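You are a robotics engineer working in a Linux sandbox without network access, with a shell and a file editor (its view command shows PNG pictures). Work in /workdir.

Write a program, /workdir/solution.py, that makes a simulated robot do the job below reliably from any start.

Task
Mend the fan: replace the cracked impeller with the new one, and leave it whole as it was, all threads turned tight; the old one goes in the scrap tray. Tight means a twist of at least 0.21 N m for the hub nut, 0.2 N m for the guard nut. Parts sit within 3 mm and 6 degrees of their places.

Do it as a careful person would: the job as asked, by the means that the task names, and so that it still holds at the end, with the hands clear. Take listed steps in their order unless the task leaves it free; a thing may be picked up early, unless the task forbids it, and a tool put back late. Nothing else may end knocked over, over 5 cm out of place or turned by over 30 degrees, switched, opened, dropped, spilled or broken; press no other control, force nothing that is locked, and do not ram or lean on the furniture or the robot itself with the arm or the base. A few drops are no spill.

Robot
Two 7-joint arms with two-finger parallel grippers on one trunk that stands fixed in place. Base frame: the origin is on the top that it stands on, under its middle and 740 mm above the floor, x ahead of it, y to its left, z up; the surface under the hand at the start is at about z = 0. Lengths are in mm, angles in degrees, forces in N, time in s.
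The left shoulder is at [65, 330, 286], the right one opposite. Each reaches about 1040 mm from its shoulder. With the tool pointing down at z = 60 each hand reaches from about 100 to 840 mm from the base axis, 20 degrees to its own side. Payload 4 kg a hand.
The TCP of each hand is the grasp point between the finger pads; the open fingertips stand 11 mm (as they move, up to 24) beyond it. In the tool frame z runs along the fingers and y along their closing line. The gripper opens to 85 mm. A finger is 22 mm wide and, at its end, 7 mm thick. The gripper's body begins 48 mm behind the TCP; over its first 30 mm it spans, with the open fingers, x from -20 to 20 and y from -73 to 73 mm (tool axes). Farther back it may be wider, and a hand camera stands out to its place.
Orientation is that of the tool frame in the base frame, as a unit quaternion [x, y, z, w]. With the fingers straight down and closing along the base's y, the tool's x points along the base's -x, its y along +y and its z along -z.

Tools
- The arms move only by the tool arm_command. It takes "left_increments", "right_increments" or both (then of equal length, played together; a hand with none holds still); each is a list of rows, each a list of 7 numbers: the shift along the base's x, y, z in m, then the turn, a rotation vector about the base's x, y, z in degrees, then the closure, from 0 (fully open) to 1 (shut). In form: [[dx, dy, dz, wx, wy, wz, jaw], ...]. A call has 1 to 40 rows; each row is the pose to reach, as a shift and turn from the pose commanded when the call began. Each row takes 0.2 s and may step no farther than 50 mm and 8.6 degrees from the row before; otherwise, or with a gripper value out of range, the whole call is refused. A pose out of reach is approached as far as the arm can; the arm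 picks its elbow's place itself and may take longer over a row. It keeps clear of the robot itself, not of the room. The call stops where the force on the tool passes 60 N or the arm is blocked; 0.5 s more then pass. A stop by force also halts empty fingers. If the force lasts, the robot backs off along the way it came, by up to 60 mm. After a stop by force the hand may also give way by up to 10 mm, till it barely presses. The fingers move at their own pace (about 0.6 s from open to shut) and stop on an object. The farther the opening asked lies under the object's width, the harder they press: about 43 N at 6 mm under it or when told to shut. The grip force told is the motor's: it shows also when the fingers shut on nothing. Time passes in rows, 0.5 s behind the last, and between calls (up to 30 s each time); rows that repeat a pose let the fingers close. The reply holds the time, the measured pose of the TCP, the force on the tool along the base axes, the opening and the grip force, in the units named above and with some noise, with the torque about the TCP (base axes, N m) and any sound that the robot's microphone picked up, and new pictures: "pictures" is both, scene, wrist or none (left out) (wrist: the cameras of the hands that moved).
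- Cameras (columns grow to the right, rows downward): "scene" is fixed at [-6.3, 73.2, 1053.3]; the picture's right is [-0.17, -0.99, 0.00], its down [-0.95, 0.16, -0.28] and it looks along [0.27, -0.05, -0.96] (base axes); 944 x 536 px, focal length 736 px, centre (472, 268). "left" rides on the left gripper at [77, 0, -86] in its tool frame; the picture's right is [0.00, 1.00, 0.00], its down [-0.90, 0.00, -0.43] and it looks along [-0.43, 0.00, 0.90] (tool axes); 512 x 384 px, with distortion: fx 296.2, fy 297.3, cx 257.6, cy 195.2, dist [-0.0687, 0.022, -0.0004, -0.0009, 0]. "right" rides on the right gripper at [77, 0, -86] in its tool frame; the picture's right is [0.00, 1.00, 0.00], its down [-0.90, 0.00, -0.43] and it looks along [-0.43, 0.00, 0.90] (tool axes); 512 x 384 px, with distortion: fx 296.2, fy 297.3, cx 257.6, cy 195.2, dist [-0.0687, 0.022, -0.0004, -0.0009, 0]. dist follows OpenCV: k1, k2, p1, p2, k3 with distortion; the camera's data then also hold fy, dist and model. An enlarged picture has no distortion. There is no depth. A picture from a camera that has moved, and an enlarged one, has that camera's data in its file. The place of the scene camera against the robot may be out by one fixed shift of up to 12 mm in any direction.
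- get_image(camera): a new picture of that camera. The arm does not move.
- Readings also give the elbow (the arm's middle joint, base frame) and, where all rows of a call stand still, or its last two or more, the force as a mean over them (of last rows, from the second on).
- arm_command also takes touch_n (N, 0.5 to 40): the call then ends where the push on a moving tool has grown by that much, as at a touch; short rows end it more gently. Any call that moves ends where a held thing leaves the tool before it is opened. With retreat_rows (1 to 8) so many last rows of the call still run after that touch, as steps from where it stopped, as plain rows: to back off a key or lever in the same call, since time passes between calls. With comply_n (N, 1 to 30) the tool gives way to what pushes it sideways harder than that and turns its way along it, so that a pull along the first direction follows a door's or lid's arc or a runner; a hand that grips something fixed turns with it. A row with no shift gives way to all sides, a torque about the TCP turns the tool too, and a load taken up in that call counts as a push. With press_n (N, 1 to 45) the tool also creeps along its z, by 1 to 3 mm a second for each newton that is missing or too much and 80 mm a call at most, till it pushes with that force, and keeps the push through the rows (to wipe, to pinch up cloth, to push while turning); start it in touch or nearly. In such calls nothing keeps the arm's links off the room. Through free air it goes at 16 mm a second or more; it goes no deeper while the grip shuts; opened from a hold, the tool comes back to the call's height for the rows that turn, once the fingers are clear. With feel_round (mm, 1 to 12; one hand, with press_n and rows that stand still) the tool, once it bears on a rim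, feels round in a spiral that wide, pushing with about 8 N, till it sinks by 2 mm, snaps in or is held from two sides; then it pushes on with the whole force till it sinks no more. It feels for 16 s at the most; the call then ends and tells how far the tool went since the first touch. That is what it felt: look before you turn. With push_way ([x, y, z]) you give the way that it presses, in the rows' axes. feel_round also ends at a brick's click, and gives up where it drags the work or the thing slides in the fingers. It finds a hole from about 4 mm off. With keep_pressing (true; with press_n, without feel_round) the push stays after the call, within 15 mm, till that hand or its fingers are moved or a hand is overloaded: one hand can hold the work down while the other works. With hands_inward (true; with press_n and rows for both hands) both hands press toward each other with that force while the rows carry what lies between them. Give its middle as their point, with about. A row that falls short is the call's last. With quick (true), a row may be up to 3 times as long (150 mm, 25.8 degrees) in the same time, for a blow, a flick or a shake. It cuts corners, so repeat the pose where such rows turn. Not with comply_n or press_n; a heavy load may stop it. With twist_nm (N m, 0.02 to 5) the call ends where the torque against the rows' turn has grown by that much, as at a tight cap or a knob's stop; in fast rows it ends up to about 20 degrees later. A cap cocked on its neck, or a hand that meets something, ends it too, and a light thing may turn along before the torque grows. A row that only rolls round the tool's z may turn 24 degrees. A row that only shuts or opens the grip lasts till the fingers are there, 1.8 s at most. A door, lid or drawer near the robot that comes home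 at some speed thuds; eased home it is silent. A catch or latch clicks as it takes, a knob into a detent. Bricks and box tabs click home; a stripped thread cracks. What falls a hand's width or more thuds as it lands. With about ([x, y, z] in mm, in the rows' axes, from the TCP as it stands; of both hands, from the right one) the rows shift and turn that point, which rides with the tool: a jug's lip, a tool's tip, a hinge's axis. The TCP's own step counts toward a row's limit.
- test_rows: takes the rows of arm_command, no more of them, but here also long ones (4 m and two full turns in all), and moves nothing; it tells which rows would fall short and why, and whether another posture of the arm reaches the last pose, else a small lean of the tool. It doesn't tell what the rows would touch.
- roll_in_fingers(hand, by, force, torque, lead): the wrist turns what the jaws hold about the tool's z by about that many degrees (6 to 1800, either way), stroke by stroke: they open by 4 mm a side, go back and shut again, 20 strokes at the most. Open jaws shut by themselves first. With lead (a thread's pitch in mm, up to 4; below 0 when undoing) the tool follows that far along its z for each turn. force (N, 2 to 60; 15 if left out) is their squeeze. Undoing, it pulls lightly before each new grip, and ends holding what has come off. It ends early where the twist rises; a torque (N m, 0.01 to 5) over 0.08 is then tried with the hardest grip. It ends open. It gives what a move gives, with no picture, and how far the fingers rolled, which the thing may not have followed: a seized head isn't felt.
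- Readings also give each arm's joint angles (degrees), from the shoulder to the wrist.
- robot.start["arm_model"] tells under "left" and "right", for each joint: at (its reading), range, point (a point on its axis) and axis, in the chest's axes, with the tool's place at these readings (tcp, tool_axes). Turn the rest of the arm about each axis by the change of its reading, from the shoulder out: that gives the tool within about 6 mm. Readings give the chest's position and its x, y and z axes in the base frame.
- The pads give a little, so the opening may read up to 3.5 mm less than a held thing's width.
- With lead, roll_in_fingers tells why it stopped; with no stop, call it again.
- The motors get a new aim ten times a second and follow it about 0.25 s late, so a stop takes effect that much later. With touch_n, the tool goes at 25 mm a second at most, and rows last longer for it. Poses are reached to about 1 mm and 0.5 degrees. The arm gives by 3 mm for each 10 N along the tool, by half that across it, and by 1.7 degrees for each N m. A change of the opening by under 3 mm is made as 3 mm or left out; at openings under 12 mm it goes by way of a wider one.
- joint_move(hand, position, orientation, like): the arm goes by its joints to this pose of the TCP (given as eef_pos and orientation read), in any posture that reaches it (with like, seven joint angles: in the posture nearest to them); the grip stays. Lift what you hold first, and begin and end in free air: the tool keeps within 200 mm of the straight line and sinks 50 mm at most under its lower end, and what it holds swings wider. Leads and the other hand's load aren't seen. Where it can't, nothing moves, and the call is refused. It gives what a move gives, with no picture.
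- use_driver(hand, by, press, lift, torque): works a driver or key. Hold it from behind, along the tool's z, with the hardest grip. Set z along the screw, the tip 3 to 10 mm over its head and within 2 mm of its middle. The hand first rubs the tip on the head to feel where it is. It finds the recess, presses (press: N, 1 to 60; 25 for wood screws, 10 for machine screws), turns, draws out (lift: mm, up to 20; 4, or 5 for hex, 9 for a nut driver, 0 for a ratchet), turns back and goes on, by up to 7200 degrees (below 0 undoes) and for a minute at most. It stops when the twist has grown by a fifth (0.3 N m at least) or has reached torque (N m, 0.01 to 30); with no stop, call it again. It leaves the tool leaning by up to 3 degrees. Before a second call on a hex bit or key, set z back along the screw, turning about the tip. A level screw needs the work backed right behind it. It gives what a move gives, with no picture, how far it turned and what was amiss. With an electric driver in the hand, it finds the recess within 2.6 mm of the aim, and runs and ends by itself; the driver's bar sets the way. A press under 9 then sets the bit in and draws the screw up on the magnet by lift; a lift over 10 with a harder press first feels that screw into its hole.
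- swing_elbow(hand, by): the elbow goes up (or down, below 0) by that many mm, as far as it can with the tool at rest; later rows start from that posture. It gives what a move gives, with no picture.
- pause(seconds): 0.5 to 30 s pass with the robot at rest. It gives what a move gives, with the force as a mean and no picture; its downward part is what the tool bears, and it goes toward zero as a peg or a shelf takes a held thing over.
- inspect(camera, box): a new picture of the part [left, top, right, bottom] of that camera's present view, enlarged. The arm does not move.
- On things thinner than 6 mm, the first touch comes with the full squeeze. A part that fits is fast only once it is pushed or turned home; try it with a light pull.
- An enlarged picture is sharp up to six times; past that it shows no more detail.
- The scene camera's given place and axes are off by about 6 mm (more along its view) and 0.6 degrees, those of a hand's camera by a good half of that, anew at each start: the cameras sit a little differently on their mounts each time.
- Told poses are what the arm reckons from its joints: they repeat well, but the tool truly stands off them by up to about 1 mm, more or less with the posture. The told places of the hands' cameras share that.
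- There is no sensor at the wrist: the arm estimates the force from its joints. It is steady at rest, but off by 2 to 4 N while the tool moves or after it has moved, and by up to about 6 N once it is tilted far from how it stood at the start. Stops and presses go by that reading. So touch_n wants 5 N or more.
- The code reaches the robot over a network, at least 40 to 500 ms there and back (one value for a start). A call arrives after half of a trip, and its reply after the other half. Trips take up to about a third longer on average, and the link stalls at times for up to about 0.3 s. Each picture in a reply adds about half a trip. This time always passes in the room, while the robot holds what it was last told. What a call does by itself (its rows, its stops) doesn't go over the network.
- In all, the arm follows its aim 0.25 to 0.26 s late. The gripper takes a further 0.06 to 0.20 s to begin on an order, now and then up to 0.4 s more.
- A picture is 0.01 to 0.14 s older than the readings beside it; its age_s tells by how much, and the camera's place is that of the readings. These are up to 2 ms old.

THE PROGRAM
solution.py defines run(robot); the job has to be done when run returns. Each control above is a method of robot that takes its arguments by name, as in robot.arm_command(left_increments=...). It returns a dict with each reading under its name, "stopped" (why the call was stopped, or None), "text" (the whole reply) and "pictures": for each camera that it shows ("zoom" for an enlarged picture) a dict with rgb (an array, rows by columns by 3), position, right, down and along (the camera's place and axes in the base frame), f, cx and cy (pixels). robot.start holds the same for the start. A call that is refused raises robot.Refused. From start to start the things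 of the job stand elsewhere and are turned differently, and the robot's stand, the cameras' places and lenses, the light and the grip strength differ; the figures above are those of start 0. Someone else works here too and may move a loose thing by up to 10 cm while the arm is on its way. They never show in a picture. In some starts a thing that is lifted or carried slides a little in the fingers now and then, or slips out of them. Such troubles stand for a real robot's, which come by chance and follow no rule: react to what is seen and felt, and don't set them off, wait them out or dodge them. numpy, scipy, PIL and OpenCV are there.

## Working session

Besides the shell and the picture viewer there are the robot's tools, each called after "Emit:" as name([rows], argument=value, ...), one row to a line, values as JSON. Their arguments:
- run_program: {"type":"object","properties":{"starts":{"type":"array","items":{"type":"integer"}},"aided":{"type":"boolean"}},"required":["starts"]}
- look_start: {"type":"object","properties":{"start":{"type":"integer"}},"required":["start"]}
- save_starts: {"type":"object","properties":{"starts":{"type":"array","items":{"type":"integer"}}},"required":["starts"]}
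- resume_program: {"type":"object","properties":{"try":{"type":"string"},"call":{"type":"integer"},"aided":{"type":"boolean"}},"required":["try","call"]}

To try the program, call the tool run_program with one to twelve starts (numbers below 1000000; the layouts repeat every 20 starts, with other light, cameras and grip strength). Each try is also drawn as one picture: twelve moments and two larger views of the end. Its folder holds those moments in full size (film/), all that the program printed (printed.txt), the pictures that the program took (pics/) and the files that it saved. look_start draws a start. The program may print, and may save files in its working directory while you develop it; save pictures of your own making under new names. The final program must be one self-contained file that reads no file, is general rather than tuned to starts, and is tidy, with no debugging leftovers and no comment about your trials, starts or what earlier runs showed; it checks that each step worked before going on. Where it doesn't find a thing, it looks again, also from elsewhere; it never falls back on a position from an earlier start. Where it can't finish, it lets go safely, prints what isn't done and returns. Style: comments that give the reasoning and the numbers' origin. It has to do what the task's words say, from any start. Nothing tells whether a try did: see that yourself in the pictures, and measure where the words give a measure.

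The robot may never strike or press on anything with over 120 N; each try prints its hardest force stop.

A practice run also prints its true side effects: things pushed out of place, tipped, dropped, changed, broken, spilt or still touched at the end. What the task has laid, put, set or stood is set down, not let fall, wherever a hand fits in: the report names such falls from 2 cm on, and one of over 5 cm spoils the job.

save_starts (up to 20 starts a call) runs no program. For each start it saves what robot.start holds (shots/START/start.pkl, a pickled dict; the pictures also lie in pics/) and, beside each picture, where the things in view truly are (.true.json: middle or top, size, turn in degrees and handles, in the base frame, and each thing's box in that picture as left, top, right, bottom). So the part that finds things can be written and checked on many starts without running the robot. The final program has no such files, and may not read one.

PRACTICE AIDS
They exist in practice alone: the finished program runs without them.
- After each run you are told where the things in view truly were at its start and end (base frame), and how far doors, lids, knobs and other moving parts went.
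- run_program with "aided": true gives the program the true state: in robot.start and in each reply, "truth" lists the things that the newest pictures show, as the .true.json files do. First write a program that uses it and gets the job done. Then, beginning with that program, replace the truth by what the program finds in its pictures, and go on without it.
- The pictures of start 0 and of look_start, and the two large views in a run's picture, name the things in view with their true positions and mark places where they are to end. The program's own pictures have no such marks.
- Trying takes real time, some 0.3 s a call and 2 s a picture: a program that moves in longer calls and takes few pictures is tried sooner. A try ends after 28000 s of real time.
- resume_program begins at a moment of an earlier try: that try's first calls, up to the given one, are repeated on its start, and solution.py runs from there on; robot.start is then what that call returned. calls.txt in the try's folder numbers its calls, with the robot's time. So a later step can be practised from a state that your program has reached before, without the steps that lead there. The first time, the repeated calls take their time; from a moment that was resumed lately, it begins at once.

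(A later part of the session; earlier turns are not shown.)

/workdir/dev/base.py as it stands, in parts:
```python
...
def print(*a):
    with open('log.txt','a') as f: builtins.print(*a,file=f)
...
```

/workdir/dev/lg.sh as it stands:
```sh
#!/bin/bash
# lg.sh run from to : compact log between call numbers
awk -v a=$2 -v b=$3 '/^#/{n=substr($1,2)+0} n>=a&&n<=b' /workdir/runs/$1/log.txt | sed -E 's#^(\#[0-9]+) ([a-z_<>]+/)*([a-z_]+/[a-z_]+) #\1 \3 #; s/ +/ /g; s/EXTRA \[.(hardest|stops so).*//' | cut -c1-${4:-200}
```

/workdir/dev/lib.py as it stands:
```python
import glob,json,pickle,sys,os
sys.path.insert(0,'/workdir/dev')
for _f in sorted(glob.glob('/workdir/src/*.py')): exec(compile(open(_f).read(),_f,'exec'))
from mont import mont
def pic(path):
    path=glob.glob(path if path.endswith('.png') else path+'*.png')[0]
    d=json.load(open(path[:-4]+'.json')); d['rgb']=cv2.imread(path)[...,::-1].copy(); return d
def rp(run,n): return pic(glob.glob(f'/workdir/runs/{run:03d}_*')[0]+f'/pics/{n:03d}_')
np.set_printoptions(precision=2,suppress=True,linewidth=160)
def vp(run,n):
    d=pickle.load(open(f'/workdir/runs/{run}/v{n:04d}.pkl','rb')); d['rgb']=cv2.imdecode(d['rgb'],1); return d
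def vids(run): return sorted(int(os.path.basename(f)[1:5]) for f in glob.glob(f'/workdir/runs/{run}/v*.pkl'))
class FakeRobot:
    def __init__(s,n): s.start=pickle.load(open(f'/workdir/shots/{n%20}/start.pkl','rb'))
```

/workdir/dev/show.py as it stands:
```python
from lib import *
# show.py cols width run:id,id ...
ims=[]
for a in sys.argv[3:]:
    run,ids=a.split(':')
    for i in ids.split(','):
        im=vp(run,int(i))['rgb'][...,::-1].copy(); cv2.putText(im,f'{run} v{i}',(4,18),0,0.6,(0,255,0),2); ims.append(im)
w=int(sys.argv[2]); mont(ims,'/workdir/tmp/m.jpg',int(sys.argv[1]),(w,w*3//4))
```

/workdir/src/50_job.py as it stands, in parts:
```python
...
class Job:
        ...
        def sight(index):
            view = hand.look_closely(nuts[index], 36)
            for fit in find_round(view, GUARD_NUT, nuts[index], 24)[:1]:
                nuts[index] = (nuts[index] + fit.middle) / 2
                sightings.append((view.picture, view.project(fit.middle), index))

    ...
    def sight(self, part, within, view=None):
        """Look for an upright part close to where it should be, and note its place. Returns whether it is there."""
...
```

```bash
cd /workdir; for s in 19 6 20 7; do echo == $s; grep -E "leant" runs/016_start$s/log.txt | sed -E 's#^(\#[0-9]+) ([a-z_<>]+/)*([a-z_]+/[a-z_]+/[a-z_]+) #\1 \3 #; s/ F\[.*g[0-9.]+ / /; s/STOP.*EXTRA//; s/EXTRA//' | cut -c1-190; done; grep -E "^==|fan guard" tmp/truth.txt | paste - - | sed -E 's/\[[^]]*\] \[[^]]*\] \[[^]]*\] [0-9.]+ \[[^]]*\]//; s/ +/ /g' | cut -c1-70
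```

```text
== 19
#669 travel/move t1206.8 p[381.4 -255.8 104.7] e[0.66 60.55 -103.54] q[-49 49 -17 131 -61 49 172]  ['the right upper arm leant on something, up to 55 N', 'hardest press of base, trunk or arm
#670 let_be/lower/move t1207.9 p[381.5 -255.0 101.1] e[1.4 60.84 -103.02] q[-50 50 -18 131 -62 47 173]  ['the right upper arm leant on something, up to 70 N', 'hardest press of base, trunk o
#671 let_be/lower/move t1208.7 p[382.2 -252.6 101.2] e[1.05 60.23 -102.45] q[-50 50 -20 130 -60 46 171]   ['the right upper arm leant on something, up to 65 N', 'hardest press of base, trunk
#672 let_be/lower/move t1209.5 p[381.6 -251.4 101.7] e[1.1 60.08 -102.21] q[-50 50 -20 130 -60 46 170]  ['the right upper arm leant on something, up to 71 N', 'hardest press of base, trunk o
#673 let_be/let_go/set_opening t1210.7 p[381.6 -250.1 101.7] e[1.1 60.08 -102.21] q[-50 50 -20 131 -60 46 171]   ['the right upper arm leant on something, up to 27 N', 'hardest press of base
#674 let_go/move t1211.7 p[382.0 -251.5 110.0] e[1.08 60.53 -102.82] q[-51 49 -21 131 -60 46 169]  ['the right upper arm leant on something, up to 27 N', 'hardest press of base, trunk or arm
#675 look_down/move t1214.9 p[382.0 -251.4 410.0] e[0.15 60.3 -103.82] q[-56 5 -23 111 -52 91 122]   ['the right upper arm leant on something, up to 7 N', 'hardest press of base, trunk or ar
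#709 travel/move t1291.2 p[381.3 -257.0 76.1] e[1.06 57.76 -103.06] q[-48 52 -17 131 -63 44 175]  ['the right upper arm leant on something, up to 77 N', 'hardest press of base, trunk or arm 
#710 let_be/lower/move t1292.2 p[382.4 -252.9 76.9] e[2.31 57.49 -101.33] q[-48 52 -19 131 -63 43 175]  ['the right upper arm leant on something, up to 57 N', 'hardest press of base, trunk o
#711 let_be/lower/move t1293.2 p[382.2 -252.4 77.4] e[2.17 57.62 -101.22] q[-48 52 -19 131 -63 43 175]  ['the right upper arm leant on something, up to 57 N', 'hardest press of base, trunk o
#712 let_be/lower/move t1294.1 p[381.0 -253.4 77.8] e[-0.27 57.52 -102.46] q[-48 52 -19 130 -60 43 171]   ['the right upper arm leant on something, up to 51 N', 'hardest press of base, trunk
#713 let_be/let_go/set_opening t1295.3 p[380.5 -253.2 78.3] e[0.21 57.66 -101.75] q[-48 52 -19 129 -60 43 171]   ['the right upper arm leant on something, up to 65 N', 'hardest press of base
#714 let_go/move t1296.2 p[379.5 -250.2 81.8] e[-0.63 58.09 -102.33] q[-48 52 -20 129 -59 43 170]  ['the right upper arm leant on something, up to 67 N', 'hardest press of base, trunk or arm
#715 look_down/move t1297.2 p[380.0 -250.0 87.3] e[-0.47 58.21 -102.53] q[-49 51 -21 130 -59 43 169]  ['the right upper arm leant on something, up to 18 N', 'hardest press of base, trunk or 
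#783 travel/move t1450.0 p[361.1 -258.1 107.6] e[1.13 62.82 -101.87] q[-50 50 -15 132 -59 52 175]  ['the right upper arm leant on something, up to 73 N', 'hardest press of base, trunk or arm
#784 let_be/lower/move t1451.1 p[362.8 -255.0 105.5] e[1.94 61.68 -100.38] q[-50 50 -16 132 -59 50 174]  ['the right upper arm leant on something, up to 67 N', 'hardest press of base, trunk 
#785 let_be/lower/move t1452.1 p[362.4 -253.4 106.4] e[2.47 61.87 -99.78] q[-50 50 -17 132 -59 49 175]  ['the right upper arm leant on something, up to 67 N', 'hardest press of base, trunk o
#786 let_be/lower/move t1452.9 p[361.2 -254.6 106.1] e[0.02 61.69 -101.04] q[-51 50 -17 131 -57 50 171]   ['the right upper arm leant on something, up to 60 N', 'hardest press of base, trunk
#787 let_be/let_go/set_opening t1453.9 p[361.3 -254.5 106.6] e[0.41 61.82 -100.54] q[-51 50 -17 131 -56 50 172]   ['the right upper arm leant on something, up to 62 N', 'hardest press of bas
#788 let_go/move t1455.4 p[360.8 -253.2 106.9] e[0.5 61.6 -100.09] q[-48 49 -14 131 -58 52 173]  ['the right upper arm leant on something, up to 61 N', 'hardest press of base, trunk or arm s
== 6
#249 grip/lower/move t504.5 p[347.6 -292.2 85.9] e[1.39 52.2 -107.9] q[-56 45 -17 137 -62 40 175]  ['the right upper arm leant on something, up to 68 N', 'hardest press of base, trunk or arm
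#250 grip/lower/move t505.5 p[347.5 -289.9 86.1] e[1.83 51.79 -106.75] q[-56 45 -19 137 -61 39 174]  ['the right upper arm leant on something, up to 66 N', 'hardest press of base, trunk or a
#251 grip/lower/move t506.6 p[347.0 -293.2 86.3] e[0.4 51.55 -107.7] q[-57 45 -19 136 -59 39 171]  ['the right upper arm leant on something, up to 24 N', 'hardest press of base, trunk or arm
#253 grip/settle/move t507.7 p[346.3 -291.1 87.0] e[0.76 51.44 -106.43] q[-57 45 -20 136 -57 38 171]   ['the right upper arm leant on something, up to 48 N', 'hardest press of base, trunk or
#254 grip/settle/move t508.6 p[346.4 -290.7 87.3] e[0.64 51.43 -106.31] q[-57 45 -20 136 -57 38 170]  ['the right upper arm leant on something, up to 64 N', 'hardest press of base, trunk or 
#255 grip/settle/move t509.5 p[346.5 -292.3 87.1] e[0.62 51.17 -105.66] q[-57 45 -21 135 -55 38 169]   ['the right upper arm leant on something, up to 57 N', 'hardest press of base, trunk or
#256 grip/lower/move t513.2 p[348.2 -288.6 81.5] e[2.25 50.19 -103.03] q[-54 45 -18 135 -58 39 172]  ['the right upper arm leant on something, up to 84 N', 'hardest press of base, trunk or a
#257 grip/lower/move t514.3 p[347.4 -293.2 80.5] e[0.94 51.01 -105.4] q[-56 46 -19 135 -57 38 171]  ['the right upper arm leant on something, up to 23 N', 'hardest press of base, trunk or ar
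#258 grip/lower/move t516.2 p[349.9 -292.6 78.7] e[1.58 49.82 -103.78] q[-54 45 -18 135 -57 38 171]  ['the right upper arm leant on something, up to 63 N', 'hardest press of base, trunk or a
#259 grip/lower/move t517.3 p[347.4 -294.6 76.8] e[0.61 50.58 -105.09] q[-55 46 -18 135 -56 38 170]  ['the right upper arm leant on something, up to 31 N', 'hardest press of base, trunk or a
#260 grip/lower/move t519.2 p[349.4 -293.3 75.7] e[1.58 49.82 -103.78] q[-53 45 -17 135 -58 39 172]  ['the right upper arm leant on something, up to 58 N', 'hardest press of base, trunk or a
#262 grip/lower/move t521.9 p[347.4 -292.5 72.6] e[1.12 49.71 -103.62] q[-52 46 -16 135 -58 39 172]  ['the right upper arm leant on something, up to 59 N', 'hardest press of base, trunk or a
#263 grip/lower/move t522.8 p[347.0 -293.4 71.0] e[0.36 50.64 -105.03] q[-54 47 -17 134 -57 39 172]   ['the right upper arm leant on something, up to 24 N', 'hardest press of base, trunk or 
#264 grip/lower/move t523.8 p[348.2 -292.3 70.7] e[1.1 50.18 -103.75] q[-54 47 -18 134 -57 38 172]  ['the right upper arm leant on something, up to 59 N', 'hardest press of base, trunk or ar
#265 grip/lower/move t525.7 p[347.6 -291.0 70.7] e[1.28 50.01 -103.03] q[-52 46 -15 134 -58 39 173]  ['the right upper arm leant on something, up to 55 N', 'hardest press of base, trunk or a
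#302 travel/glide t609.3 p[358.2 -301.1 87.6] e[1.04 26.67 -119.83] q[-63 38 -58 141 48 9 26]  ['the right upper arm leant on something, up to 92 N', 'hardest press of base, trunk or arm so 
#303 travel/glide t610.3 p[356.5 -302.8 87.9] e[1.01 28.0 -119.22] q[-65 40 -59 141 49 9 28]  ['the right upper arm leant on something, up to 107 N', 'hardest press of base, trunk or arm so 
#304 travel/move t611.3 p[356.1 -302.3 93.9] e[1.33 27.76 -118.51] q[-67 40 -62 141 48 11 29]  ['the right upper arm leant on something, up to 20 N', 'hardest press of base, trunk or arm so 
#305 bring_down/travel/swing t612.8 p[355.5 -301.0 93.8] e[1.9 28.15 -117.19] q[-67 40 -62 141 47 11 31]  ['the right upper arm leant on something, up to 68 N', 'hardest press of base, trunk
#306 let_be/lower/move t613.9 p[358.0 -305.9 92.2] e[1.94 27.31 -117.16] q[-67 40 -62 140 46 12 31]  ['the right upper arm leant on something, up to 54 N', 'hardest press of base, trunk or a
#307 let_be/lower/move t614.7 p[356.2 -305.7 92.2] e[0.87 26.76 -117.91] q[-67 40 -62 140 46 13 31]   ['the right upper arm leant on something, up to 48 N', 'hardest press of base, trunk or 
#308 let_be/lower/move t615.6 p[356.3 -304.0 93.8] e[0.89 26.65 -117.54] q[-67 40 -63 140 45 14 31]   ['the right upper arm leant on something, up to 47 N', 'hardest press of base, trunk or 
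#309 let_be/let_go/set_opening t616.6 p[356.5 -304.1 93.8] e[1.11 26.69 -117.33] q[-67 40 -63 140 45 14 31]   ['the right upper arm leant on something, up to 56 N', 'hardest press of base, t
#310 let_go/move t617.5 p[357.2 -304.7 94.1] e[1.0 26.59 -117.51] q[-67 40 -63 140 45 14 31]  ['the right upper arm leant on something, up to 68 N', 'hardest press of base, trunk or arm so f
#311 look_down/move t618.4 p[356.3 -299.9 99.4] e[1.2 26.47 -116.42] q[-67 40 -65 140 44 15 31]  ['the right upper arm leant on something, up to 43 N', 'hardest press of base, trunk or arm s
#313 likely_places/look_down/swing t623.2 p[434.3 -290.6 410.2] e[0.28 25.44 -174.06] q[-18 -9 -19 101 -5 62 6]   ['the right upper arm leant on something, up to 6 N', 'hardest press of base
== 20
#465 grip/lower/move t940.2 p[353.9 -170.2 125.2] e[0.79 57.22 -95.66] q[-32 41 -15 137 -72 47 175]  ['the right upper arm leant on something, up to 46 N', 'hardest press of base, trunk or a
#466 grip/lower/move t941.3 p[352.9 -166.9 126.5] e[1.44 57.19 -94.48] q[-32 41 -16 137 -72 47 174]  ['the right upper arm leant on something, up to 50 N', 'hardest press of base, trunk or a
#467 grip/lower/move t942.2 p[352.5 -170.9 125.6] e[-0.0 57.08 -95.26] q[-32 41 -15 136 -70 48 172]   ['the right upper arm leant on something, up to 29 N', 'hardest press of base, trunk or 
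#469 grip/settle/move t943.7 p[354.8 -172.1 125.9] e[-0.36 57.19 -95.73] q[-32 41 -15 136 -70 48 172]   ['the right upper arm leant on something, up to 40 N', 'hardest press of base, trunk o
#470 grip/settle/move t944.8 p[353.5 -169.2 126.8] e[0.87 57.28 -94.33] q[-32 41 -16 136 -70 48 173]  ['the right upper arm leant on something, up to 68 N', 'hardest press of base, trunk or 
#471 grip/settle/move t945.8 p[353.7 -171.3 126.1] e[-0.36 57.19 -95.73] q[-32 41 -15 136 -70 48 172]   ['the right upper arm leant on something, up to 32 N', 'hardest press of base, trunk o
#472 grip/lower/move t947.9 p[356.9 -173.4 123.5] e[1.95 56.65 -93.55] q[-29 41 -11 136 -71 50 174]  ['the right upper arm leant on something, up to 68 N', 'hardest press of base, trunk or a
#474 grip/lower/move t950.1 p[355.0 -172.1 115.3] e[1.06 57.04 -94.5] q[-31 43 -14 136 -72 48 176]  ['the right upper arm leant on something, up to 21 N', 'hardest press of base, trunk or ar
#475 grip/lower/move t951.3 p[353.5 -168.7 115.6] e[1.06 56.63 -93.85] q[-31 43 -15 136 -72 47 175]  ['the right upper arm leant on something, up to 54 N', 'hardest press of base, trunk or a
#476 grip/lower/move t952.4 p[352.5 -167.2 116.1] e[1.12 56.81 -93.73] q[-31 43 -15 136 -72 46 175]  ['the right upper arm leant on something, up to 54 N', 'hardest press of base, trunk or a
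#477 look_down/move t956.3 p[353.7 -168.9 409.5] e[-0.28 56.61 -95.31] q[-34 0 -14 113 -53 88 117]   ['the right upper arm leant on something, up to 20 N', 'hardest press of base, trunk or a
#575 grip/lower/move t1191.7 p[354.3 -155.7 74.9] e[1.81 56.56 -84.24] q[-26 51 -14 129 -66 46 175]  ['the right upper arm leant on something, up to 64 N', 'hardest press of base, trunk or a
#576 grip/lower/move t1192.8 p[354.5 -160.7 74.2] e[1.97 56.7 -83.97] q[-27 51 -14 129 -64 46 175]  ['the right upper arm leant on something, up to 45 N', 'hardest press of base, trunk or ar
#577 grip/lower/move t1193.8 p[354.5 -169.6 73.2] e[0.02 56.68 -85.02] q[-27 51 -13 128 -61 48 172]   ['the right upper arm leant on something, up to 31 N', 'hardest press of base, trunk or 
#578 look_down/move t1198.1 p[357.1 -172.1 409.6] e[-0.14 56.69 -85.66] q[-30 6 -14 107 -50 92 120]   ['the right upper arm leant on something, up to 28 N', 'hardest press of base, trunk or 
#743 grip/lower/move t1591.3 p[356.8 -167.7 71.2] e[1.66 56.89 -84.22] q[-26 51 -12 128 -63 47 175]  ['the right upper arm leant on something, up to 62 N', 'hardest press of base, trunk or a
#744 grip/lower/move t1592.5 p[355.0 -165.3 71.9] e[2.06 56.8 -83.63] q[-26 51 -13 128 -64 47 175]  ['the right upper arm leant on something, up to 52 N', 'hardest press of base, trunk or ar
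#745 grip/lower/move t1593.4 p[355.2 -171.5 70.7] e[-0.37 56.98 -85.59] q[-26 51 -12 127 -61 48 173]   ['the right upper arm leant on something, up to 24 N', 'hardest press of base, trunk or
#746 look_down/move t1597.6 p[357.6 -173.9 409.0] e[-0.48 56.87 -86.3] q[-29 6 -13 107 -50 92 120]   ['the right upper arm leant on something, up to 26 N', 'hardest press of base, trunk or a
== 7
#711 locate/look_down/swing t1399.9 p[-192.0 -482.8 389.6] e[6.9 10.49 -63.55] q[-143 3 -3 88 8 96 -104]  ['the right wrist leant on something, up to 25 N', 'stops so far: 1']
#712 stand_clear/move t1401.0 p[-192.2 -483.6 389.2] e[0.11 10.38 -64.46] q[-142 0 -3 93 9 90 -106]   ['the right wrist leant on something, up to 9 N', 'stops so far: 1']
== 0 [65.4, 330.0, 0.0] 296.2	 fan guard [325, 80, 111] [229, 174, 22]
== 1 [59.0, 335.3, 0.0] 296.2	 fan guard [325, -20, 111] [229, 174, 22
== 2 [59.1, 335.3, 0.0] 296.2	 fan guard [325, -20, 111] [229, 174, 22
== 3 [59.6, 335.4, 0.0] 296.2	 fan guard [325, -20, 111] [229, 174, 22
== 4 [64.8, 327.6, 0.0] 296.2	 fan guard [325, 80, 111] [229, 174, 22]
== 5 [59.6, 335.4, 0.0] 296.2	 fan guard [325, -20, 111] [229, 174, 22
== 6 [59.0, 335.3, 0.0] 296.2	 fan guard [325, -20, 111] [229, 174, 22
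== 7 [55.9, 333.5, 0.0] 296.2	 fan guard [275, 30, 111] [229, 174, 22]
== 8 [61.9, 335.0, 0.0] 296.2	 fan guard [325, -70, 111] [229, 174, 22
== 9 [63.1, 334.4, 0.0] 296.2	 fan guard [325, -320, 111] [229, 174, 2
== 10 [61.0, 335.3, 0.0] 296.2	 fan guard [325, -20, 111] [229, 174, 2
== 11 [61.6, 335.1, 0.0] 296.2	 fan guard [275, -70, 111] [229, 174, 2
== 12 [63.3, 334.2, 0.0] 296.2	 fan guard [325, -120, 111] [229, 174, 
== 13 [62.8, 334.6, 0.0] 296.2	 fan guard [275, -570, 111] [229, 174, 
== 14 [62.1, 334.9, 0.0] 296.2	 fan guard [325, -120, 111] [229, 174, 
== 15 [62.1, 334.9, 0.0] 296.2	 fan guard [325, -20, 111] [229, 174, 2
== 16 [63.2, 334.3, 0.0] 296.2	 fan guard [325, -120, 111] [229, 174, 
== 17 [61.7, 335.1, 0.0] 296.2	 fan guard [325, -70, 111] [229, 174, 2
== 18 [58.8, 335.2, 0.0] 296.2	 fan guard [325, 30, 111] [229, 174, 22
== 19 [57.4, 334.7, 0.0] 296.2	 fan guard [325, -20, 111] [229, 174, 2
```

```bash
cd /workdir; cat > dev/fits.py <<'E'
import re,glob,sys,numpy as np
# each fit_pose result against the last truth of that kind
for f in sorted(glob.glob(f'/workdir/runs/{sys.argv[1]}*/log.txt')):
    true={}; name=None; n=0; out=[]
    for l in open(f):
        m=re.match(r'#(\d+)',l)
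        if m: n=int(m[1])
        m=re.match(r'\s+TRUE (.*?) \((.*?)\) (\S+) (\S+)',l)
        if m: true.setdefault(m[1],[]).append((np.array(eval(m[2])),m[4]))
        m=re.match(r'  == locate \[, (.*?)<.*-> \[(\S+), \[(.*?)\], \[(.*?)\]\]',l)
        if m:
            k={'collar':'clamp collar','guard':'fan guard'}.get(m[1],m[1]); h={'collar':10,'guard':22,'hub nut':15,'guard nut':16}.get(m[1],28)
            foot=np.array(m[3].split(),float); ax=np.array(m[4].split(),float); mid=foot+h/2*ax
            c=true.get(k,[])[-(3 if k=='guard nut' else 1):]
            t=min(c,key=lambda t:np.linalg.norm(t[0]-mid)) if c else (np.zeros(3),'?')
            d=np.linalg.norm(t[0]-mid)
            out.append(f"{n}:{m[1][:7]} {m[2]} "+(f"OK{d:.0f} t{t[1]}" if d<10 else f"x{mid.round().astype(int).tolist()}".replace(' ','')))
    print(f.split('/')[-2],' | '.join(out))
E
python3 dev/fits.py 016
```

```text
016_start1 186:guard n 0.91 OK1 t0 | 381:new imp 1.00 OK4 t0 | 481:hub nut 0.60 OK9 t90 | 492:hub nut 0.49 x[730,-201,63] | 503:hub nut 0.29 x[654,-148,43] | 524:hub nut 0.88 OK1 t90 | 561:hub nut 0.57 OK6 t90 | 572:hub nut 0.49 x[738,-178,42] | 582:hub nut 0.37 x[657,-127,11] | 603:hub nut 0.89 OK3 t90 | 636:hub nut 0.59 OK6 t90 | 647:hub nut 0.48 x[731,-182,47] | 658:hub nut 0.39 x[657,-126,11] | 679:hub nut 0.88 OK2 t90 | 722:hub nut 0.62 OK6 t90 | 732:hub nut 0.64 x[576,-462,9] | 742:hub nut 0.57 x[578,-444,11] | 763:hub nut 0.69 x[515,-395,9] | 773:hub nut 0.62 x[498,-406,36] | 783:hub nut 0.56 x[479,-408,16] | 852:hub nut 0.61 OK3 t90 | 862:hub nut 0.71 x[539,-485,9] | 872:hub nut 0.69 x[572,-479,9] | 893:hub nut 0.62 x[498,-406,37] | 903:hub nut 0.56 x[480,-410,18] | 913:hub nut 0.51 x[492,-349,83] | 934:hub nut 0.87 OK2 t90 | 1011:collar 1.00 OK5 t0
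016_start10 314:cracked 0.95 OK3 t0 | 352:cracked 0.98 x[346,-402,40] | 384:cracked 0.99 OK7 t12 | 416:cracked 1.00 OK9 t7 | 449:cracked 1.01 OK5 t5 | 523:new imp 1.01 OK7 t0 | 627:hub nut 0.77 x[443,-103,9] | 637:hub nut 0.52 x[270,-78,37] | 647:hub nut 0.60 x[374,-4,27] | 682:hub nut 0.80 x[443,-104,9] | 692:hub nut 0.66 x[436,-76,11] | 702:hub nut 0.57 x[364,-67,78] | 742:hub nut 0.79 x[443,-103,9] | 752:hub nut 0.62 x[433,-66,13] | 762:hub nut 0.51 x[360,-72,18] | 795:hub nut 0.79 x[442,-103,9] | 805:hub nut 0.62 x[435,-76,24] | 815:hub nut 0.63 x[357,-60,23] | 855:hub nut 0.78 x[443,-104,9] | 865:hub nut 0.66 x[436,-76,9] | 876:hub nut 0.47 x[704,-314,22] | 911:hub nut 0.76 x[441,-104,10] | 921:hub nut 0.66 x[435,-76,10] | 931:hub nut 0.60 x[498,-441,9] | 952:hub nut 0.79 x[443,-103,9] | 962:hub nut 0.63 x[282,-88,56] | 972:hub nut 0.59 x[374,-4,26] | 1014:hub nut 0.79 x[443,-103,9] | 1024:hub nut 0.66 x[435,-76,10] | 1034:hub nut 0.57 x[363,-67,76] | 1069:hub nut 0.80 x[443,-103,9] | 1079:hub nut 0.60 x[436,-77,24] | 1089:hub nut 0.52 x[358,-64,9] | 1129:hub nut 0.80 x[442,-103,9] | 1139:hub nut 0.66 x[436,-76,9] | 1150:hub nut 0.49 x[705,-314,22] | 1187:hub nut 0.77 x[441,-104,10] | 1197:hub nut 0.66 x[436,-77,10] | 1207:hub nut 0.66 x[358,-61,18] | 1242:hub nut 0.74 x[441,-104,10] | 1252:hub nut 0.65 x[436,-77,10] | 1262:hub nut 0.48 x[218,81,24] | 1283:hub nut 0.78 x[443,-103,9] | 1293:hub nut 0.66 x[435,-76,10] | 1303:hub nut 0.64 x[279,-79,76] | 1343:hub nut 0.78 x[443,-103,9] | 1353:hub nut 0.59 x[435,-76,27] | 1363:hub nut 0.57 x[364,-66,76] | 1398:hub nut 0.79 x[443,-104,9] | 1408:hub nut 0.65 x[436,-76,9] | 1418:hub nut 0.60 x[497,-441,10] | 1458:hub nut 0.76 x[441,-104,10] | 1468:hub nut 0.66 x[436,-77,10] | 1478:hub nut 0.44 x[521,-389,67] | 1499:hub nut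 0.51 x[428,-89,68] | 1509:hub nut 0.64 x[436,-77,10] | 1519:hub nut 0.55 x[299,-100,41] | 1582:hub nut 0.88 OK2 t10
016_start12 268:hub nut 0.49 x[384,-101,111] | 278:hub nut 0.64 x[398,-169,28] | 288:hub nut 0.51 x[433,-96,95] | 309:hub nut 0.59 x[377,-107,10] | 319:hub nut 0.59 x[359,-168,10] | 329:hub nut 0.51 x[433,-92,94] | 366:collar 1.00 OK2 t0 | 416:hub nut 0.78 OK3 t90 | 426:hub nut 0.60 x[390,-177,39] | 436:hub nut 0.42 x[148,61,43] | 473:hub nut 0.80 OK2 t90 | 483:hub nut 0.53 x[213,25,33] | 493:hub nut 0.60 x[370,-176,78] | 534:hub nut 0.90 OK2 t90 | 620:collar 0.78 x[434,-176,13] | 630:collar 0.65 x[435,-186,62] | 640:collar 0.47 x[259,248,56] | 673:collar 0.68 x[742,-302,43] | 684:collar 0.30 x[665,-238,49] | 694:collar 0.78 x[436,-175,11] | 730:collar 0.68 x[742,-297,44] | 740:collar 0.78 x[434,-176,13] | 751:collar 0.30 x[666,-233,46] | 787:collar 0.68 x[741,-302,40] | 798:collar 0.51 x[692,-248,13] | 808:collar 0.77 x[434,-176,13] | 843:collar 0.77 x[434,-176,14] | 854:collar 0.68 x[742,-304,41] | 865:collar 0.31 x[664,-238,53] | 898:collar 0.70 x[740,-307,47] | 908:collar 0.77 x[434,-176,11] | 919:collar 0.49 x[692,-240,14] | 952:collar 0.70 x[741,-299,47] | 962:collar 0.67 x[447,-171,44] | 972:collar 0.66 x[431,-27,34] | 993:collar 0.76 x[434,-175,11] | 1004:collar 0.57 x[702,-278,33] | 1014:collar 0.57 x[427,-173,136] | 1058:collar 1.00 OK2 t180 | 1146:collar 0.60 x[336,312,44] | 1156:collar 0.70 OK2 t90 | 1166:collar 0.50 x[265,379,53] | 1187:collar 0.44 x[338,291,34] | 1197:collar 0.86 OK2 t90
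016_start13 332:new imp 1.01 OK1 t15 | 568:guard n 0.96 OK3 t180 | 612:guard n 0.93 OK4 t90 | 648:guard n 0.94 OK3 t180 | 692:guard n 0.92 OK3 t90
016_start14 113:guard n 0.95 OK2 t90 | 151:guard n 0.93 OK1 t0 | 250:guard 0.84 OK2 t45 | 418:new imp 1.02 OK3 t0
016_start16 187:guard 0.87 OK3 t7 | 393:collar 1.00 OK1 t180 | 439:collar 0.99 OK1 t0 | 718:guard n 0.94 OK3 t0
016_start19 187:guard n 0.95 OK2 t90 | 224:guard n 0.96 OK2 t90 | 255:guard n 0.96 OK1 t90 | 297:guard n 0.93 OK2 t180 | 656:guard n 0.93 OK3 t90 | 697:guard n 0.97 OK3 t90 | 737:guard n 0.89 OK4 t90 | 770:guard n 0.90 OK6 t90 | 811:guard n 0.49 x[326,-84,12] | 821:guard n 0.57 x[341,6,44] | 831:guard n 0.38 x[336,-25,47] | 852:guard n 0.22 x[422,-196,89] | 862:guard n 0.19 x[436,-306,12] | 872:guard n 0.57 x[353,-54,60] | 893:guard n 0.49 x[276,-41,8] | 903:guard n 0.23 x[398,-306,105] | 913:guard n 0.18 x[409,-262,122] | 934:guard n 0.23 x[430,-272,128] | 944:guard n 0.95 x[347,-338,25] | 977:guard n 0.96 x[356,-340,23] | 1044:guard n 0.90 x[372,-340,35] | 1076:guard n 0.93 OK8 t90
016_start20 186:guard n 0.95 OK3 t0 | 292:hub nut 0.44 x[674,-163,43] | 302:hub nut 0.71 x[502,-325,10] | 312:hub nut 0.69 x[275,95,28] | 333:hub nut 0.71 x[276,94,32] | 343:hub nut 0.47 x[375,99,11] | 353:hub nut 0.51 x[488,-255,77] | 422:hub nut 0.88 OK2 t90 | 460:hub nut 0.89 OK3 t90 | 499:hub nut 0.88 OK3 t90 | 533:hub nut 0.89 OK2 t90 | 567:hub nut 0.88 OK2 t90 | 600:hub nut 0.88 OK2 t90 | 634:hub nut 0.88 OK1 t90 | 667:hub nut 0.89 OK2 t90 | 701:hub nut 0.89 OK2 t90 | 733:hub nut 0.89 OK2 t90 | 768:hub nut 0.88 OK2 t90 | 812:hub nut 0.59 OK7 t90 | 823:hub nut 0.32 x[703,-263,75] | 833:hub nut 0.44 x[678,-55,68] | 854:hub nut 0.54 x[495,-293,30] | 864:hub nut 0.33 x[581,-213,63] | 874:hub nut 0.40 x[554,-207,59] | 895:hub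 nut 0.62 OK9 t90 | 906:hub nut 0.31 x[699,-272,78] | 917:hub nut 0.27 x[704,-230,55]
016_start4 263:hub nut 0.88 OK1 t0 | 352:new imp 0.98 OK2 t7 | 408:new imp 0.99 OK4 t180
016_start5 113:guard n 0.96 OK5 t169 | 146:guard n 0.95 OK3 t180 | 187:guard n 0.95 OK4 t180 | 222:guard n 0.94 OK3 t180 | 273:guard n 0.91 OK7 t0 | 383:guard n 0.92 x[133,166,10] | 414:guard 0.88 x[422,-376,24] | 580:new imp 1.01 OK4 t0
016_start6 119:guard n 0.95 OK4 t0 | 206:guard n 0.88 OK1 t0 | 244:guard n 0.87 OK1 t90 | 289:guard n 0.87 OK1 t90 | 333:guard n 0.93 OK5 t180 | 378:guard n 0.93 OK1 t90 | 417:guard n 0.92 OK1 t90
016_start7 184:guard n 0.95 OK5 t0 | 330:cracked 0.97 OK2 t161 | 363:cracked 0.97 OK3 t161 | 402:cracked 1.00 OK6 t177 | 437:cracked 1.00 OK4 t179 | 470:cracked 1.00 OK4 t180 | 503:cracked 0.99 OK4 t180 | 538:cracked 1.00 OK5 t180 | 571:cracked 1.00 OK5 t180 | 604:cracked 1.00 OK5 t180 | 637:cracked 1.00 OK4 t180
```

```bash
cd /workdir; dev/lg.sh 016_start4 345 470 170 | grep -vE "look_down|inspect|route|settle|find_round|>> sight" | sed -E 's/ F\[[^]]*\] Tz [^ ]+//; s/ q\[.*//' | cut -c1-130 | head -90
```

```text
 == fit_pose [v333, [v344, v346, v348, v350, v352], K28, [ 257.58 -128.53 12. ]] -> [0.98, [ 263.46 -127.08 7.38], [-0.06 0.1 0.99
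 == locate [, new impeller<ASTRAY [278.7 -92.9 139.2]>, v333, [ 257.58 -128.53 12. ]] -> [0.98, [ 263.46 -127.08 7.38], [-0.06 0.1
>> take_off [, new impeller<FOUND [ 263.5 -127.1 7.4][-0.06 0.1 0.99]>]
>> grip [, new impeller<FOUND [ 263.5 -127.1 7.4][-0.06 0.1 0.99]>]
 == choose_grip [new impeller<FOUND [ 263.5 -127.1 7.4][-0.06 0.1 0.99]>, , , None] -> [[ 262.08 -124.81 49.2 ], -235.03, 0.00, 37
>> travel [, [ 262.08 -124.81 169.2 ], -235.03, 0.00]
#353 travel/swing t729.2 p[262.3 -124.8 409.6] e[-0.11 0.2 125.08] w85.3 g0.0
#354 travel/glide t731.3 p[261.9 -125.1 169.0] e[0.05 0.15 125.08] w85.3 g0.0
#355 grip/set_opening t732.7 p[262.3 -124.8 168.7] e[-0.11 0.2 125.08] w51.2 g0.0
#356 lower/move t736.8 p[262.5 -124.7 104.1] e[-0.11 0.2 125.08] w51.2 g0.0
#361 lower/move t743.7 p[262.2 -125.4 48.7] e[0.31 0.16 125.08] w51.2 g0.1
#362 shut_on/set_opening t745.4 p[262.2 -125.4 48.9] e[0.3 0.16 124.97] w38.4 g42.4
 == grip [, new impeller<FOUND [ 263.5 -127.1 7.4][-0.06 0.1 0.99]>] -> True
>> lay_aside []
>> bring_down [, [ 224.71 -159.78 0. ], -174.00]
>> travel [, [ 227.34 -159.5 81.49], -174.00, -6.55]
#363 travel/move t746.5 p[262.3 -125.0 98.3] e[0.31 0.16 125.08] w38.4 g42.7
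#364 travel/glide t749.3 p[227.8 -160.1 98.1] e[0.22 -6.9 -174.04] w38.4 g42.2
#365 travel/move t750.4 p[226.7 -159.2 81.5] e[0.24 -6.44 -174.04] w38.4 g42.1
#366 lower/move t753.5 p[227.3 -159.3 44.1] e[0.71 -6.35 -174.18] w38.0 g42.1
#367 lower/move t754.4 p[227.5 -159.5 44.2] e[-0.02 -6.66 -173.68] w38.0 g41.8
#368 lower/move t755.4 p[227.6 -159.7 44.4] e[-0.14 -6.65 -173.68] w38.0 g42.1
 == bring_down [, [ 224.71 -159.78 0. ], -174.00] -> 2.71
>> let_go [, State.LAID, [ 224.71 -159.78 0. ]]
#369 let_go/set_opening t756.7 p[227.6 -159.7 44.3] e[-0.52 -7.09 -173.54] w52.1 g0.1
#370 let_go/move t758.1 p[227.4 -160.1 98.9] e[-0.5 -6.75 -173.54] w52.1 g0.1
>> put_on [, new impeller<LAID [ 224.9 -159.9 0. ]>]
>> grip [, new impeller<LAID [ 224.9 -159.9 0. ]>]
 == choose_grip [new impeller<LAID [ 224.9 -159.9 0. ]>, , , None] -> [[ 225.78 -158.57 41.62], -124.06, -5.00, 37.50, -5.00]
>> travel [, [ 225.78 -158.57 96.62], -124.06, -5.00]
#371 travel/glide t760.3 p[226.1 -159.0 99.2] e[-0.65 -5.36 -123.86] w52.1 g0.0
#372 travel/move t761.5 p[225.6 -159.1 129.0] e[-0.44 -5.22 -123.88] w52.1 g0.0
#373 travel/swing t764.4 p[225.9 -158.6 127.5] e[0.08 -4.97 -123.9] w52.1 g0.0
#374 travel/move t765.5 p[226.1 -158.6 96.1] e[0.08 -4.97 -123.9] w52.1 g0.0
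#375 grip/set_opening t766.5 p[226.3 -158.5 96.5] e[0.08 -4.97 -123.9] w52.1 g0.2
 TRUE new impeller (224.0, -161.0, 14.0) -81.0 0
 == sight [, new impeller<LAID [ 223.3 -159.1 -0. ]>, 15, v376] -> True
#377 get_image {'camera': 'right'}
 == blade_turn [v377, [ 223.3 -159.13 -0. ]] -> 63.00
#379 lower/move t770.6 p[223.7 -158.1 41.4] e[0.1 -4.97 -124.41] w52.1 g0.0
#380 shut_on/set_opening t772.4 p[223.6 -158.1 41.4] e[0.1 -4.97 -124.41] w36.8 g42.5
 == grip [, new impeller<LAID [ 223.3 -159.1 -0. ]>] -> True
>> slip_on [, -133.06]
>> travel [, [325.41 80.97 141.4 ], -133.06, -5.00]
#381 travel/move t774.4 p[223.4 -157.7 180.8] e[0.09 -4.98 -124.26] w36.8 g42.9
DROP 6 10
#382 travel/glide t777.1 p[305.0 -39.5 181.2] e[0.15 -5.07 -132.57] w46.8 g0.0
#383 travel/glide t778.4 p[305.0 -39.6 181.0] e[0.21 -5.22 -132.68] w0.0 g28.2
 !! travel Mishap 
 !! slip_on Mishap 
 !! put_on Mishap 
>> let_be []
>> let_go [, State.ASTRAY]
#384 let_go/set_opening t779.7 p[305.0 -39.6 180.9] e[0.21 -5.22 -132.68] w51.2 g0.0
#385 let_go/move t781.8 p[304.1 -39.1 235.5] e[-0.3 -5.25 -132.66] w51.2 g0.0
>> search [, new impeller<ASTRAY [304.3 -40.6 139.6]>]
>> likely_places [, new impeller<ASTRAY [304.3 -40.6 139.6]>, [304.31 -40.58 0. ]]
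#389 get_image {'camera': 'right'}
 TRUE new impeller (223.0, -152.0, 14.0) 15.0 180
 == likely_places [, new impeller<ASTRAY [304.3 -40.6 139.6]>, [304.31 -40.58 0. ]] -> [v389, [[ 216.8 -157.89 12. ], [ 344.25 -14
>> locate [, new impeller<ASTRAY [304.3 -40.6 139.6]>, v389, [ 216.8 -157.89 12. ]]
 == fit_pose [v389, [v400, v402, v404, v406, v408], K28, [ 216.8 -157.89 12. ]] -> [0.99, [ 219.36 -153.28 1.21], [ 0.01 -0.01 1. 
 == locate [, new impeller<ASTRAY [304.3 -40.6 139.6]>, v389, [ 216.8 -157.89 12. ]] -> [0.99, [ 219.36 -153.28 1.21], [ 0.01 -0.0
>> put_on [, new impeller<LAID [ 219.6 -153.4 0. ]>]
>> grip [, new impeller<LAID [ 219.6 -153.4 0. ]>]
 == choose_grip [new impeller<LAID [ 219.6 -153.4 0. ]>, , , None] -> [[ 222.02 -153.53 41.99], -182.05, -7.50, 37.50, -7.50]
>> travel [, [ 222.02 -153.53 96.99], -182.05, -7.50]
#409 travel/swing t821.9 p[221.8 -153.2 409.9] e[-0.22 -7.57 178.06] w85.3 g0.0
#410 travel/glide t825.2 p[222.6 -153.0 97.8] e[-0.22 -7.46 178.06] w85.3 g0.1
#411 travel/move t826.2 p[222.5 -153.0 97.7] e[-0.22 -7.57 178.06] w85.3 g0.0
#412 grip/set_opening t827.9 p[222.5 -153.1 97.6] e[-0.22 -7.57 178.06] w51.2 g0.0
 == sight [, new impeller<LAID [ 220.5 -153. 0. ]>, 15, v413] -> True
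#414 get_image {'camera': 'right'}
 == blade_turn [v414, [ 220.51 -153.04 0. ]] -> 12.00
#418 lower/move t834.2 p[223.3 -152.3 45.8] e[0.02 -7.68 178.05] w51.2 g0.3
#419 lower/move t835.2 p[223.1 -152.6 45.5] e[0.01 -7.57 178.16] w51.7 g0.7
#420 lower/move t836.1 p[223.0 -152.7 45.6] e[-0.11 -7.57 178.17] w51.7 g0.4
#421 shut_on/set_opening t838.0 p[223.0 -153.2 47.9] e[0.13 -7.56 178.04] w36.8 g42.4
 == grip [, new impeller<LAID [ 220.5 -153. 0. ]>] -> True
>> slip_on [, -140.05]
>> travel [, [326.62 81.83 147.9 ], -140.05, -7.50]
#422 travel/move t840.7 p[222.2 -153.6 185.6] e[-0.22 -7.46 178.06] w36.8 g42.4
#423 travel/glide t843.3 p[325.6 81.7 185.4] e[0.04 -7.59 -139.9] w36.8 g42.0
#424 travel/move t844.4 p[326.0 81.2 146.9] e[-0.13 -7.4 -140.04] w36.8 g42.0
>> check_hold []
 TRUE new impeller (325.0, 81.0, 113.0) 56.0 179
 == sight [, new impeller<LAID [324. 79.3 99. ]>, 10] -> True
 == check_hold [] -> True
#426 slip_on/roll t845.7 p[326.0 81.1 146.6] e[-0.09 -7.29 -140.04] w36.8 g41.8
#430 lower/move t853.4 p[326.8 82.4 81.7] e[0.02 -7.33 -140.04] w36.8 g42.4
```

```bash
cd /workdir; cat > dev/lh.sh <<'E'
#!/bin/bash
# lh.sh run from to : the gist
/workdir/dev/lg.sh $1 $2 $3 260 | grep -E "TRUE|choose_grip|== likely|== locate|>> (take_off|put_on|scrap|let_go|bring_down|search)|shut_on|STOP|== bring|DROP|!! (take|put|scrap|search)|REFUSED|== shows.*True|== sight.*False" | sed -E 's/ F\[[^]]*\] Tz [^ ]+//; s/ q\[[^]]*\]//; s/([0-9])\.[0-9]+([] ])/\1\2/g; s/([0-9])\. /\1 /g; s/\[, [a-z ]+<[^>]*>,? ?//; s/choose_grip .* -> /grip /; s/stopped in row [0-9]+ \(right hand\): //; s/ +/ /g' | cut -c1-${4:-125}
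E
chmod +x dev/lh.sh; dev/lh.sh 016_start1 440 725
```

```text
>> let_go [, State.FITTED, [325 -19 62 ]]
 TRUE clamp collar (326.0, -19.0, 67.0) -89 0
>> put_on ]
 == grip [[ 365 -459 26], -203.00, 0.00, 27.50, 0]
#453 shut_on/set_opening t913 p[365 -458 26] e[0 -0 156] w27 g43 
DROP 8 13
 !! put_on Mishap 
>> let_go [, State.ASTRAY]
>> search ]
 TRUE hub nut (361.0, -207.0, 14.0) -110 90
 TRUE guard nut (369.0, -243.0, 8.0) -141 0
 == likely_places [ 341 -189 0 ]] -> [v462, [[ 359 -206 12 ], [ 699 -194 108 ], [ 670 -148 12 ]]]
 == locate v462, [ 359 -206 12 ]] -> [0.60, [ 361 -205 -2], [ 0 -0 0]]
#484 look_down/swing t985 p[693 -211 405] e[-4 21 -173] w84 g0 STOP stopped (right hand): the arm was blocked (hand on someth
#485 look_down/glide t986 p[696 -198 423] e[-1 21 -170] w84 g0 STOP the arm was blocked (hand on something outside); the comm
 == locate v462, [ 699 -194 108 ]] -> [0.49, [ 722 -201 62], [1 0 0]]
#495 look_down/swing t1003 p[705 -122 441] e[-0 27 -162] w84 g0 STOP stopped (right hand): the arm was blocked (hand on somet
#496 look_down/glide t1005 p[699 -126 442] e[-0 24 -161] w84 g0 STOP the arm was blocked (hand on something outside); the com
 == locate v462, [ 670 -148 12 ]] -> [0.29, [ 656 -154 43], [-0 0 -0]]
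 == likely_places [325 -19 0 ]] -> [v505, [[ 357 -185 62 ], [ 481 -324 108 ], [417 -60 108 ]]]
 == locate v505, [ 357 -185 62 ]] -> [0.88, [ 368 -208 13], [-0 0 0]]
>> take_off ]
 == grip [[ 360 -204 32], -38.49, -25.00, 27.50, 63]
#534 lower/move t1092 p[359 -205 56] e[0 -25 -38] w42 g0 STOP the force on the tool changed by as much as was asked; the comm
#537 shut_on/set_opening t1097 p[359 -204 32] e[0 -24 -38] w31 g43 
>> search ]
 TRUE hub nut (363.0, -204.0, 14.0) -110 90
 TRUE guard nut (372.0, -241.0, 8.0) -140 0
 == likely_places [ 368 -208 0 ]] -> [v542, [[ 360 -202 12 ], [ 694 -180 108 ], [ 664 -130 12 ]]]
 == locate v542, [ 360 -202 12 ]] -> [0.57, [ 363 -202 1 ], [ 0 -0 0]]
#564 look_down/swing t1165 p[697 -200 402] e[-3 22 -172] w85 g0 STOP stopped (right hand): the arm was blocked (hand on somet
#565 look_down/glide t1167 p[696 -172 441] e[-1 22 -167] w85 g0 STOP the arm was blocked; the commanded pose is now the measu
 == locate v542, [ 694 -180 108 ]] -> [0.49, [ 730 -177 40], [0 0 0]]
 == locate v542, [ 664 -130 12 ]] -> [0.37, [ 657 -134 8], [-0 0 0]]
 == likely_places [325 -19 0 ]] -> [v584, [[ 359 -182 62 ], [ 481 -325 108 ], [ 468 -374 62 ]]]
 == locate v584, [ 359 -182 62 ]] -> [0.89, [ 369 -205 11], [-0 0 0]]
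>> take_off ]
 == grip [[ 356 -198 27], -38.07, -25.00, 27.50, 63]
#612 shut_on/set_opening t1268 p[356 -198 27] e[0 -25 -38] w30 g44 
>> search ]
 TRUE hub nut (362.0, -206.0, 14.0) -110 90
 == likely_places [ 369 -205 0 ]] -> [v617, [[ 360 -204 12 ], [ 694 -181 108 ], [ 664 -131 12 ]]]
 == locate v617, [ 360 -204 12 ]] -> [0.59, [ 362 -204 0], [ 0 -0 0]]
#639 look_down/swing t1336 p[696 -197 402] e[-4 22 -172] w85 g0 STOP stopped (right hand): the arm was blocked (hand on somet
#640 look_down/glide t1337 p[696 -180 431] e[-1 21 -168] w85 g0 STOP the arm was blocked; the commanded pose is now the measu
 == locate v617, [ 694 -181 108 ]] -> [0.48, [ 723 -182 46], [ 1 -0 0]]
#650 look_down/swing t1355 p[709 -103 414] e[6 24 -156] w85 g0 STOP stopped (right hand): the arm was blocked (hand on someth
#651 look_down/glide t1356 p[706 -108 425] e[3 24 -159] w85 g0 STOP the arm was blocked (hand on something outside); the comm
 == locate v617, [ 664 -131 12 ]] -> [0.39, [ 658 -133 8], [-0 0 0]]
 == likely_places [325 -19 0 ]] -> [v660, [[ 359 -184 62 ], [ 482 -325 108 ], [ 468 -375 62 ]]]
 == locate v660, [ 359 -184 62 ]] -> [0.88, [ 355 -201 13], [ 0 -0 -0]]
>> take_off ]
 == grip [[ 362 -204 30], -118.37, 0.00, 15, 0]
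#690 shut_on/set_opening t1441 p[362 -204 30] e[-0 0 -118] w15 g43 
>> bring_down [, [ 365 -419 0 ], -276]
#695 lower/move t1455 p[365 -420 30] e[-0 0 83] w15 g44 STOP the force on the tool changed by as much as was asked; the comma
 == bring_down [, [ 365 -419 0 ], -276] -> -0.97
>> let_go [, State.ASTRAY, [ 365 -419 0 ]]
>> search ]
 TRUE hub nut (365.0, -421.0, 14.0) 84 90
 == likely_places [ 357 -418 0 ]] -> [v703, [[ 362 -420 12 ], [ 559 -460 62 ], [ 571 -443 12 ]]]
 == locate v703, [ 362 -420 12 ]] -> [0.62, [ 365 -420 1], [ 0 -0 0]]
```

```bash
cd /workdir; dev/lh.sh 016_start5 85 420 | grep -v likely; cd dev; python3 show.py 2 512 016_start1:462,505 016_start10:607,627
```

```text
>> bring_down [, [ 364 -399 0 ], -192]
DROP 10 20
 !! take_off Mishap 
>> let_go [, State.ASTRAY]
>> search ]
 TRUE new impeller (385.0, -246.0, 14.0) 178 0
 TRUE guard nut (337.0, -207.0, 10.0) 142 169
 == locate v94, [ 334 -203 12 ]] -> [0.96, [ 332 -205 -1], [0 0 0]]
>> take_off ]
 == grip [[ 335 -206 27], -215.36, -22.50, 26, -22]
 == sight 15, v119] -> False
#121 lower/move t247 p[335 -206 40] e[-0 -22 144] w40 g0 STOP the force on the tool changed by as much as was asked; the comm
>> search ]
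 TRUE new impeller (388.0, -247.0, 14.0) 179 0
 TRUE guard nut (336.0, -205.0, 8.0) 141 180
 == locate v127, [ 334 -203 12 ]] -> [0.95, [ 332 -204 -0], [0 0 0]]
>> take_off ]
 == grip [[ 337 -206 28], -35.19, 27.50, 26, 27]
 == shows_underside [v152, guard nut<FOUND [ 333 -203 -0]>] -> True
>> take_off ]
 == grip [[ 337 -206 28], -215.19, -27.50, 26, 62]
#162 lower/move t333 p[337 -206 39] e[0 -27 144] w40 g0 STOP the force on the tool changed by as much as was asked; the comma
>> search ]
 TRUE new impeller (388.0, -248.0, 14.0) 179 0
 TRUE guard nut (336.0, -205.0, 8.0) 140 180
 == locate v168, [ 334 -204 12 ]] -> [0.95, [ 331 -205 -1], [0 0 0]]
>> take_off ]
 == grip [[ 331 -203 27], -35.21, 12.50, 26, 12]
#197 lower/move t405 p[333 -202 38] e[0 12 -34] w40 g0 STOP the force on the tool changed by as much as was asked; the comman
>> search ]
 TRUE new impeller (388.0, -248.0, 14.0) -179 0
 TRUE guard nut (334.0, -206.0, 8.0) 139 180
 == locate v203, [ 332 -204 12 ]] -> [0.94, [ 329 -206 -0], [0 0 0]]
>> take_off ]
 == grip [[ 330 -204 28 ], -215.29, -12.50, 26, -12]
 == shows_underside [v228, guard nut<FOUND [ 331 -205 -0]>] -> True
>> take_off ]
 == grip [[ 334 -207 28], -215.29, -27.50, 26, 62]
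#238 lower/move t491 p[335 -207 33] e[0 -27 145] w40 g0 STOP the force on the tool changed by as much as was asked; the comma
#241 shut_on/set_opening t494 p[335 -207 33] e[-0 -27 144] w25 g45 
>> bring_down [, [ 364 -399 0 ], -272]
#246 lower/move t505 p[365 -374 23] e[-0 61 86] w25 g45 STOP the force on the tool changed by as much as was asked; the comma
 == bring_down [, [ 364 -399 0 ], -272] -> 4.99
>> let_go [, State.ASTRAY, [ 364 -399 0 ]]
>> search ]
 TRUE new impeller (414.0, -271.0, 14.0) 175 0
 TRUE guard nut (371.0, -380.0, 8.0) -98 0
 == locate v254, [ 369 -375 12 ]] -> [0.91, [ 374 -376 6], [-0 -0 0]]
>> take_off ]
 == grip [[ 372 -377 33], -188.55, 0.00, 26, 0]
#283 shut_on/set_opening t578 p[371 -378 26] e[-0 0 171] w26 g45 
>> bring_down [, [ 364 -399 0 ], -192]
#287 lower/move t584 p[366 -400 26] e[-0 0 167] w26 g46 STOP the force on the tool changed by as much as was asked; the comma
 == bring_down [, [ 364 -399 0 ], -192] -> -0.70
>> let_go [, State.LAID, [ 364 -399 0 ]]
>> take_off ]
 == grip [[324 80 131], -122.77, 0.00, 26, 0]
 TRUE guard nut (365.0, -400.0, 8.0) -103 0
#306 shut_on/set_opening t606 p[324 80 132] e[-0 0 -122] w26 g45 
#311 shut_on/set_opening t618 p[323 81 132] e[0 -0 87] w26 g46 
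#318 shut_on/set_opening t633 p[323 79 133] e[0 -0 86] w26 g45 
#325 shut_on/set_opening t649 p[323 79 134] e[0 -0 87] w26 g45 
#332 shut_on/set_opening t664 p[323 80 135] e[0 0 87] w26 g45 
#339 shut_on/set_opening t680 p[324 80 137] e[0 0 87] w25 g45 
#346 shut_on/set_opening t695 p[323 81 137] e[-0 -0 87] w25 g45 
#353 shut_on/set_opening t710 p[323 80 139] e[0 0 87] w25 g45 
>> bring_down [, [164 200 0 ], -101]
DROP 4 18
 !! take_off Mishap 
>> let_go [, State.ASTRAY]
>> search ]
 == locate v364, [131 167 12 ]] -> [0.92, [133 166 1], [-0 -0 1 ]]
>> take_off ]
 == grip [[324 -19 131], -180.42, 0.00, 40, 0]
#395 shut_on/set_opening t785 p[324 -19 131] e[-0 0 179] w40 g45 
>> bring_down [, [ 524 -439 0 ], -193]
DROP 12 15
 !! take_off Mishap 
>> let_go [, State.ASTRAY]
>> search ]
 == locate v404, [ 417 -374 12 ]] -> [0.88, [ 420 -374 13], [ 0 -0 0]]
>> take_off ]
 == grip [[ 422 -376 45], -227.04, 0.00, 40, 9]Traceback (most recent call last):
  File "/workdir/dev/show.py", line 7, in <module>
    im=vp(run,int(i))['rgb'][...,::-1].copy(); cv2.putText(im,f'{run} v{i}',(4,18),0,0.6,(0,255,0),2); ims.append(im)
       ~~^^^^^^^^^^^^
  File "/workdir/dev/lib.py", line 11, in vp
    d=pickle.load(open(f'/workdir/runs/{run}/v{n:04d}.pkl','rb')); d['rgb']=cv2.imdecode(d['rgb'],1); return d
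                  ~~~~^^^^^^^^^^^^^^^^^^^^^^^^^^^^^^^^^^^^^^^^^^
FileNotFoundError: [Errno 2] No such file or directory: '/workdir/runs/016_start10/v0607.pkl'
```

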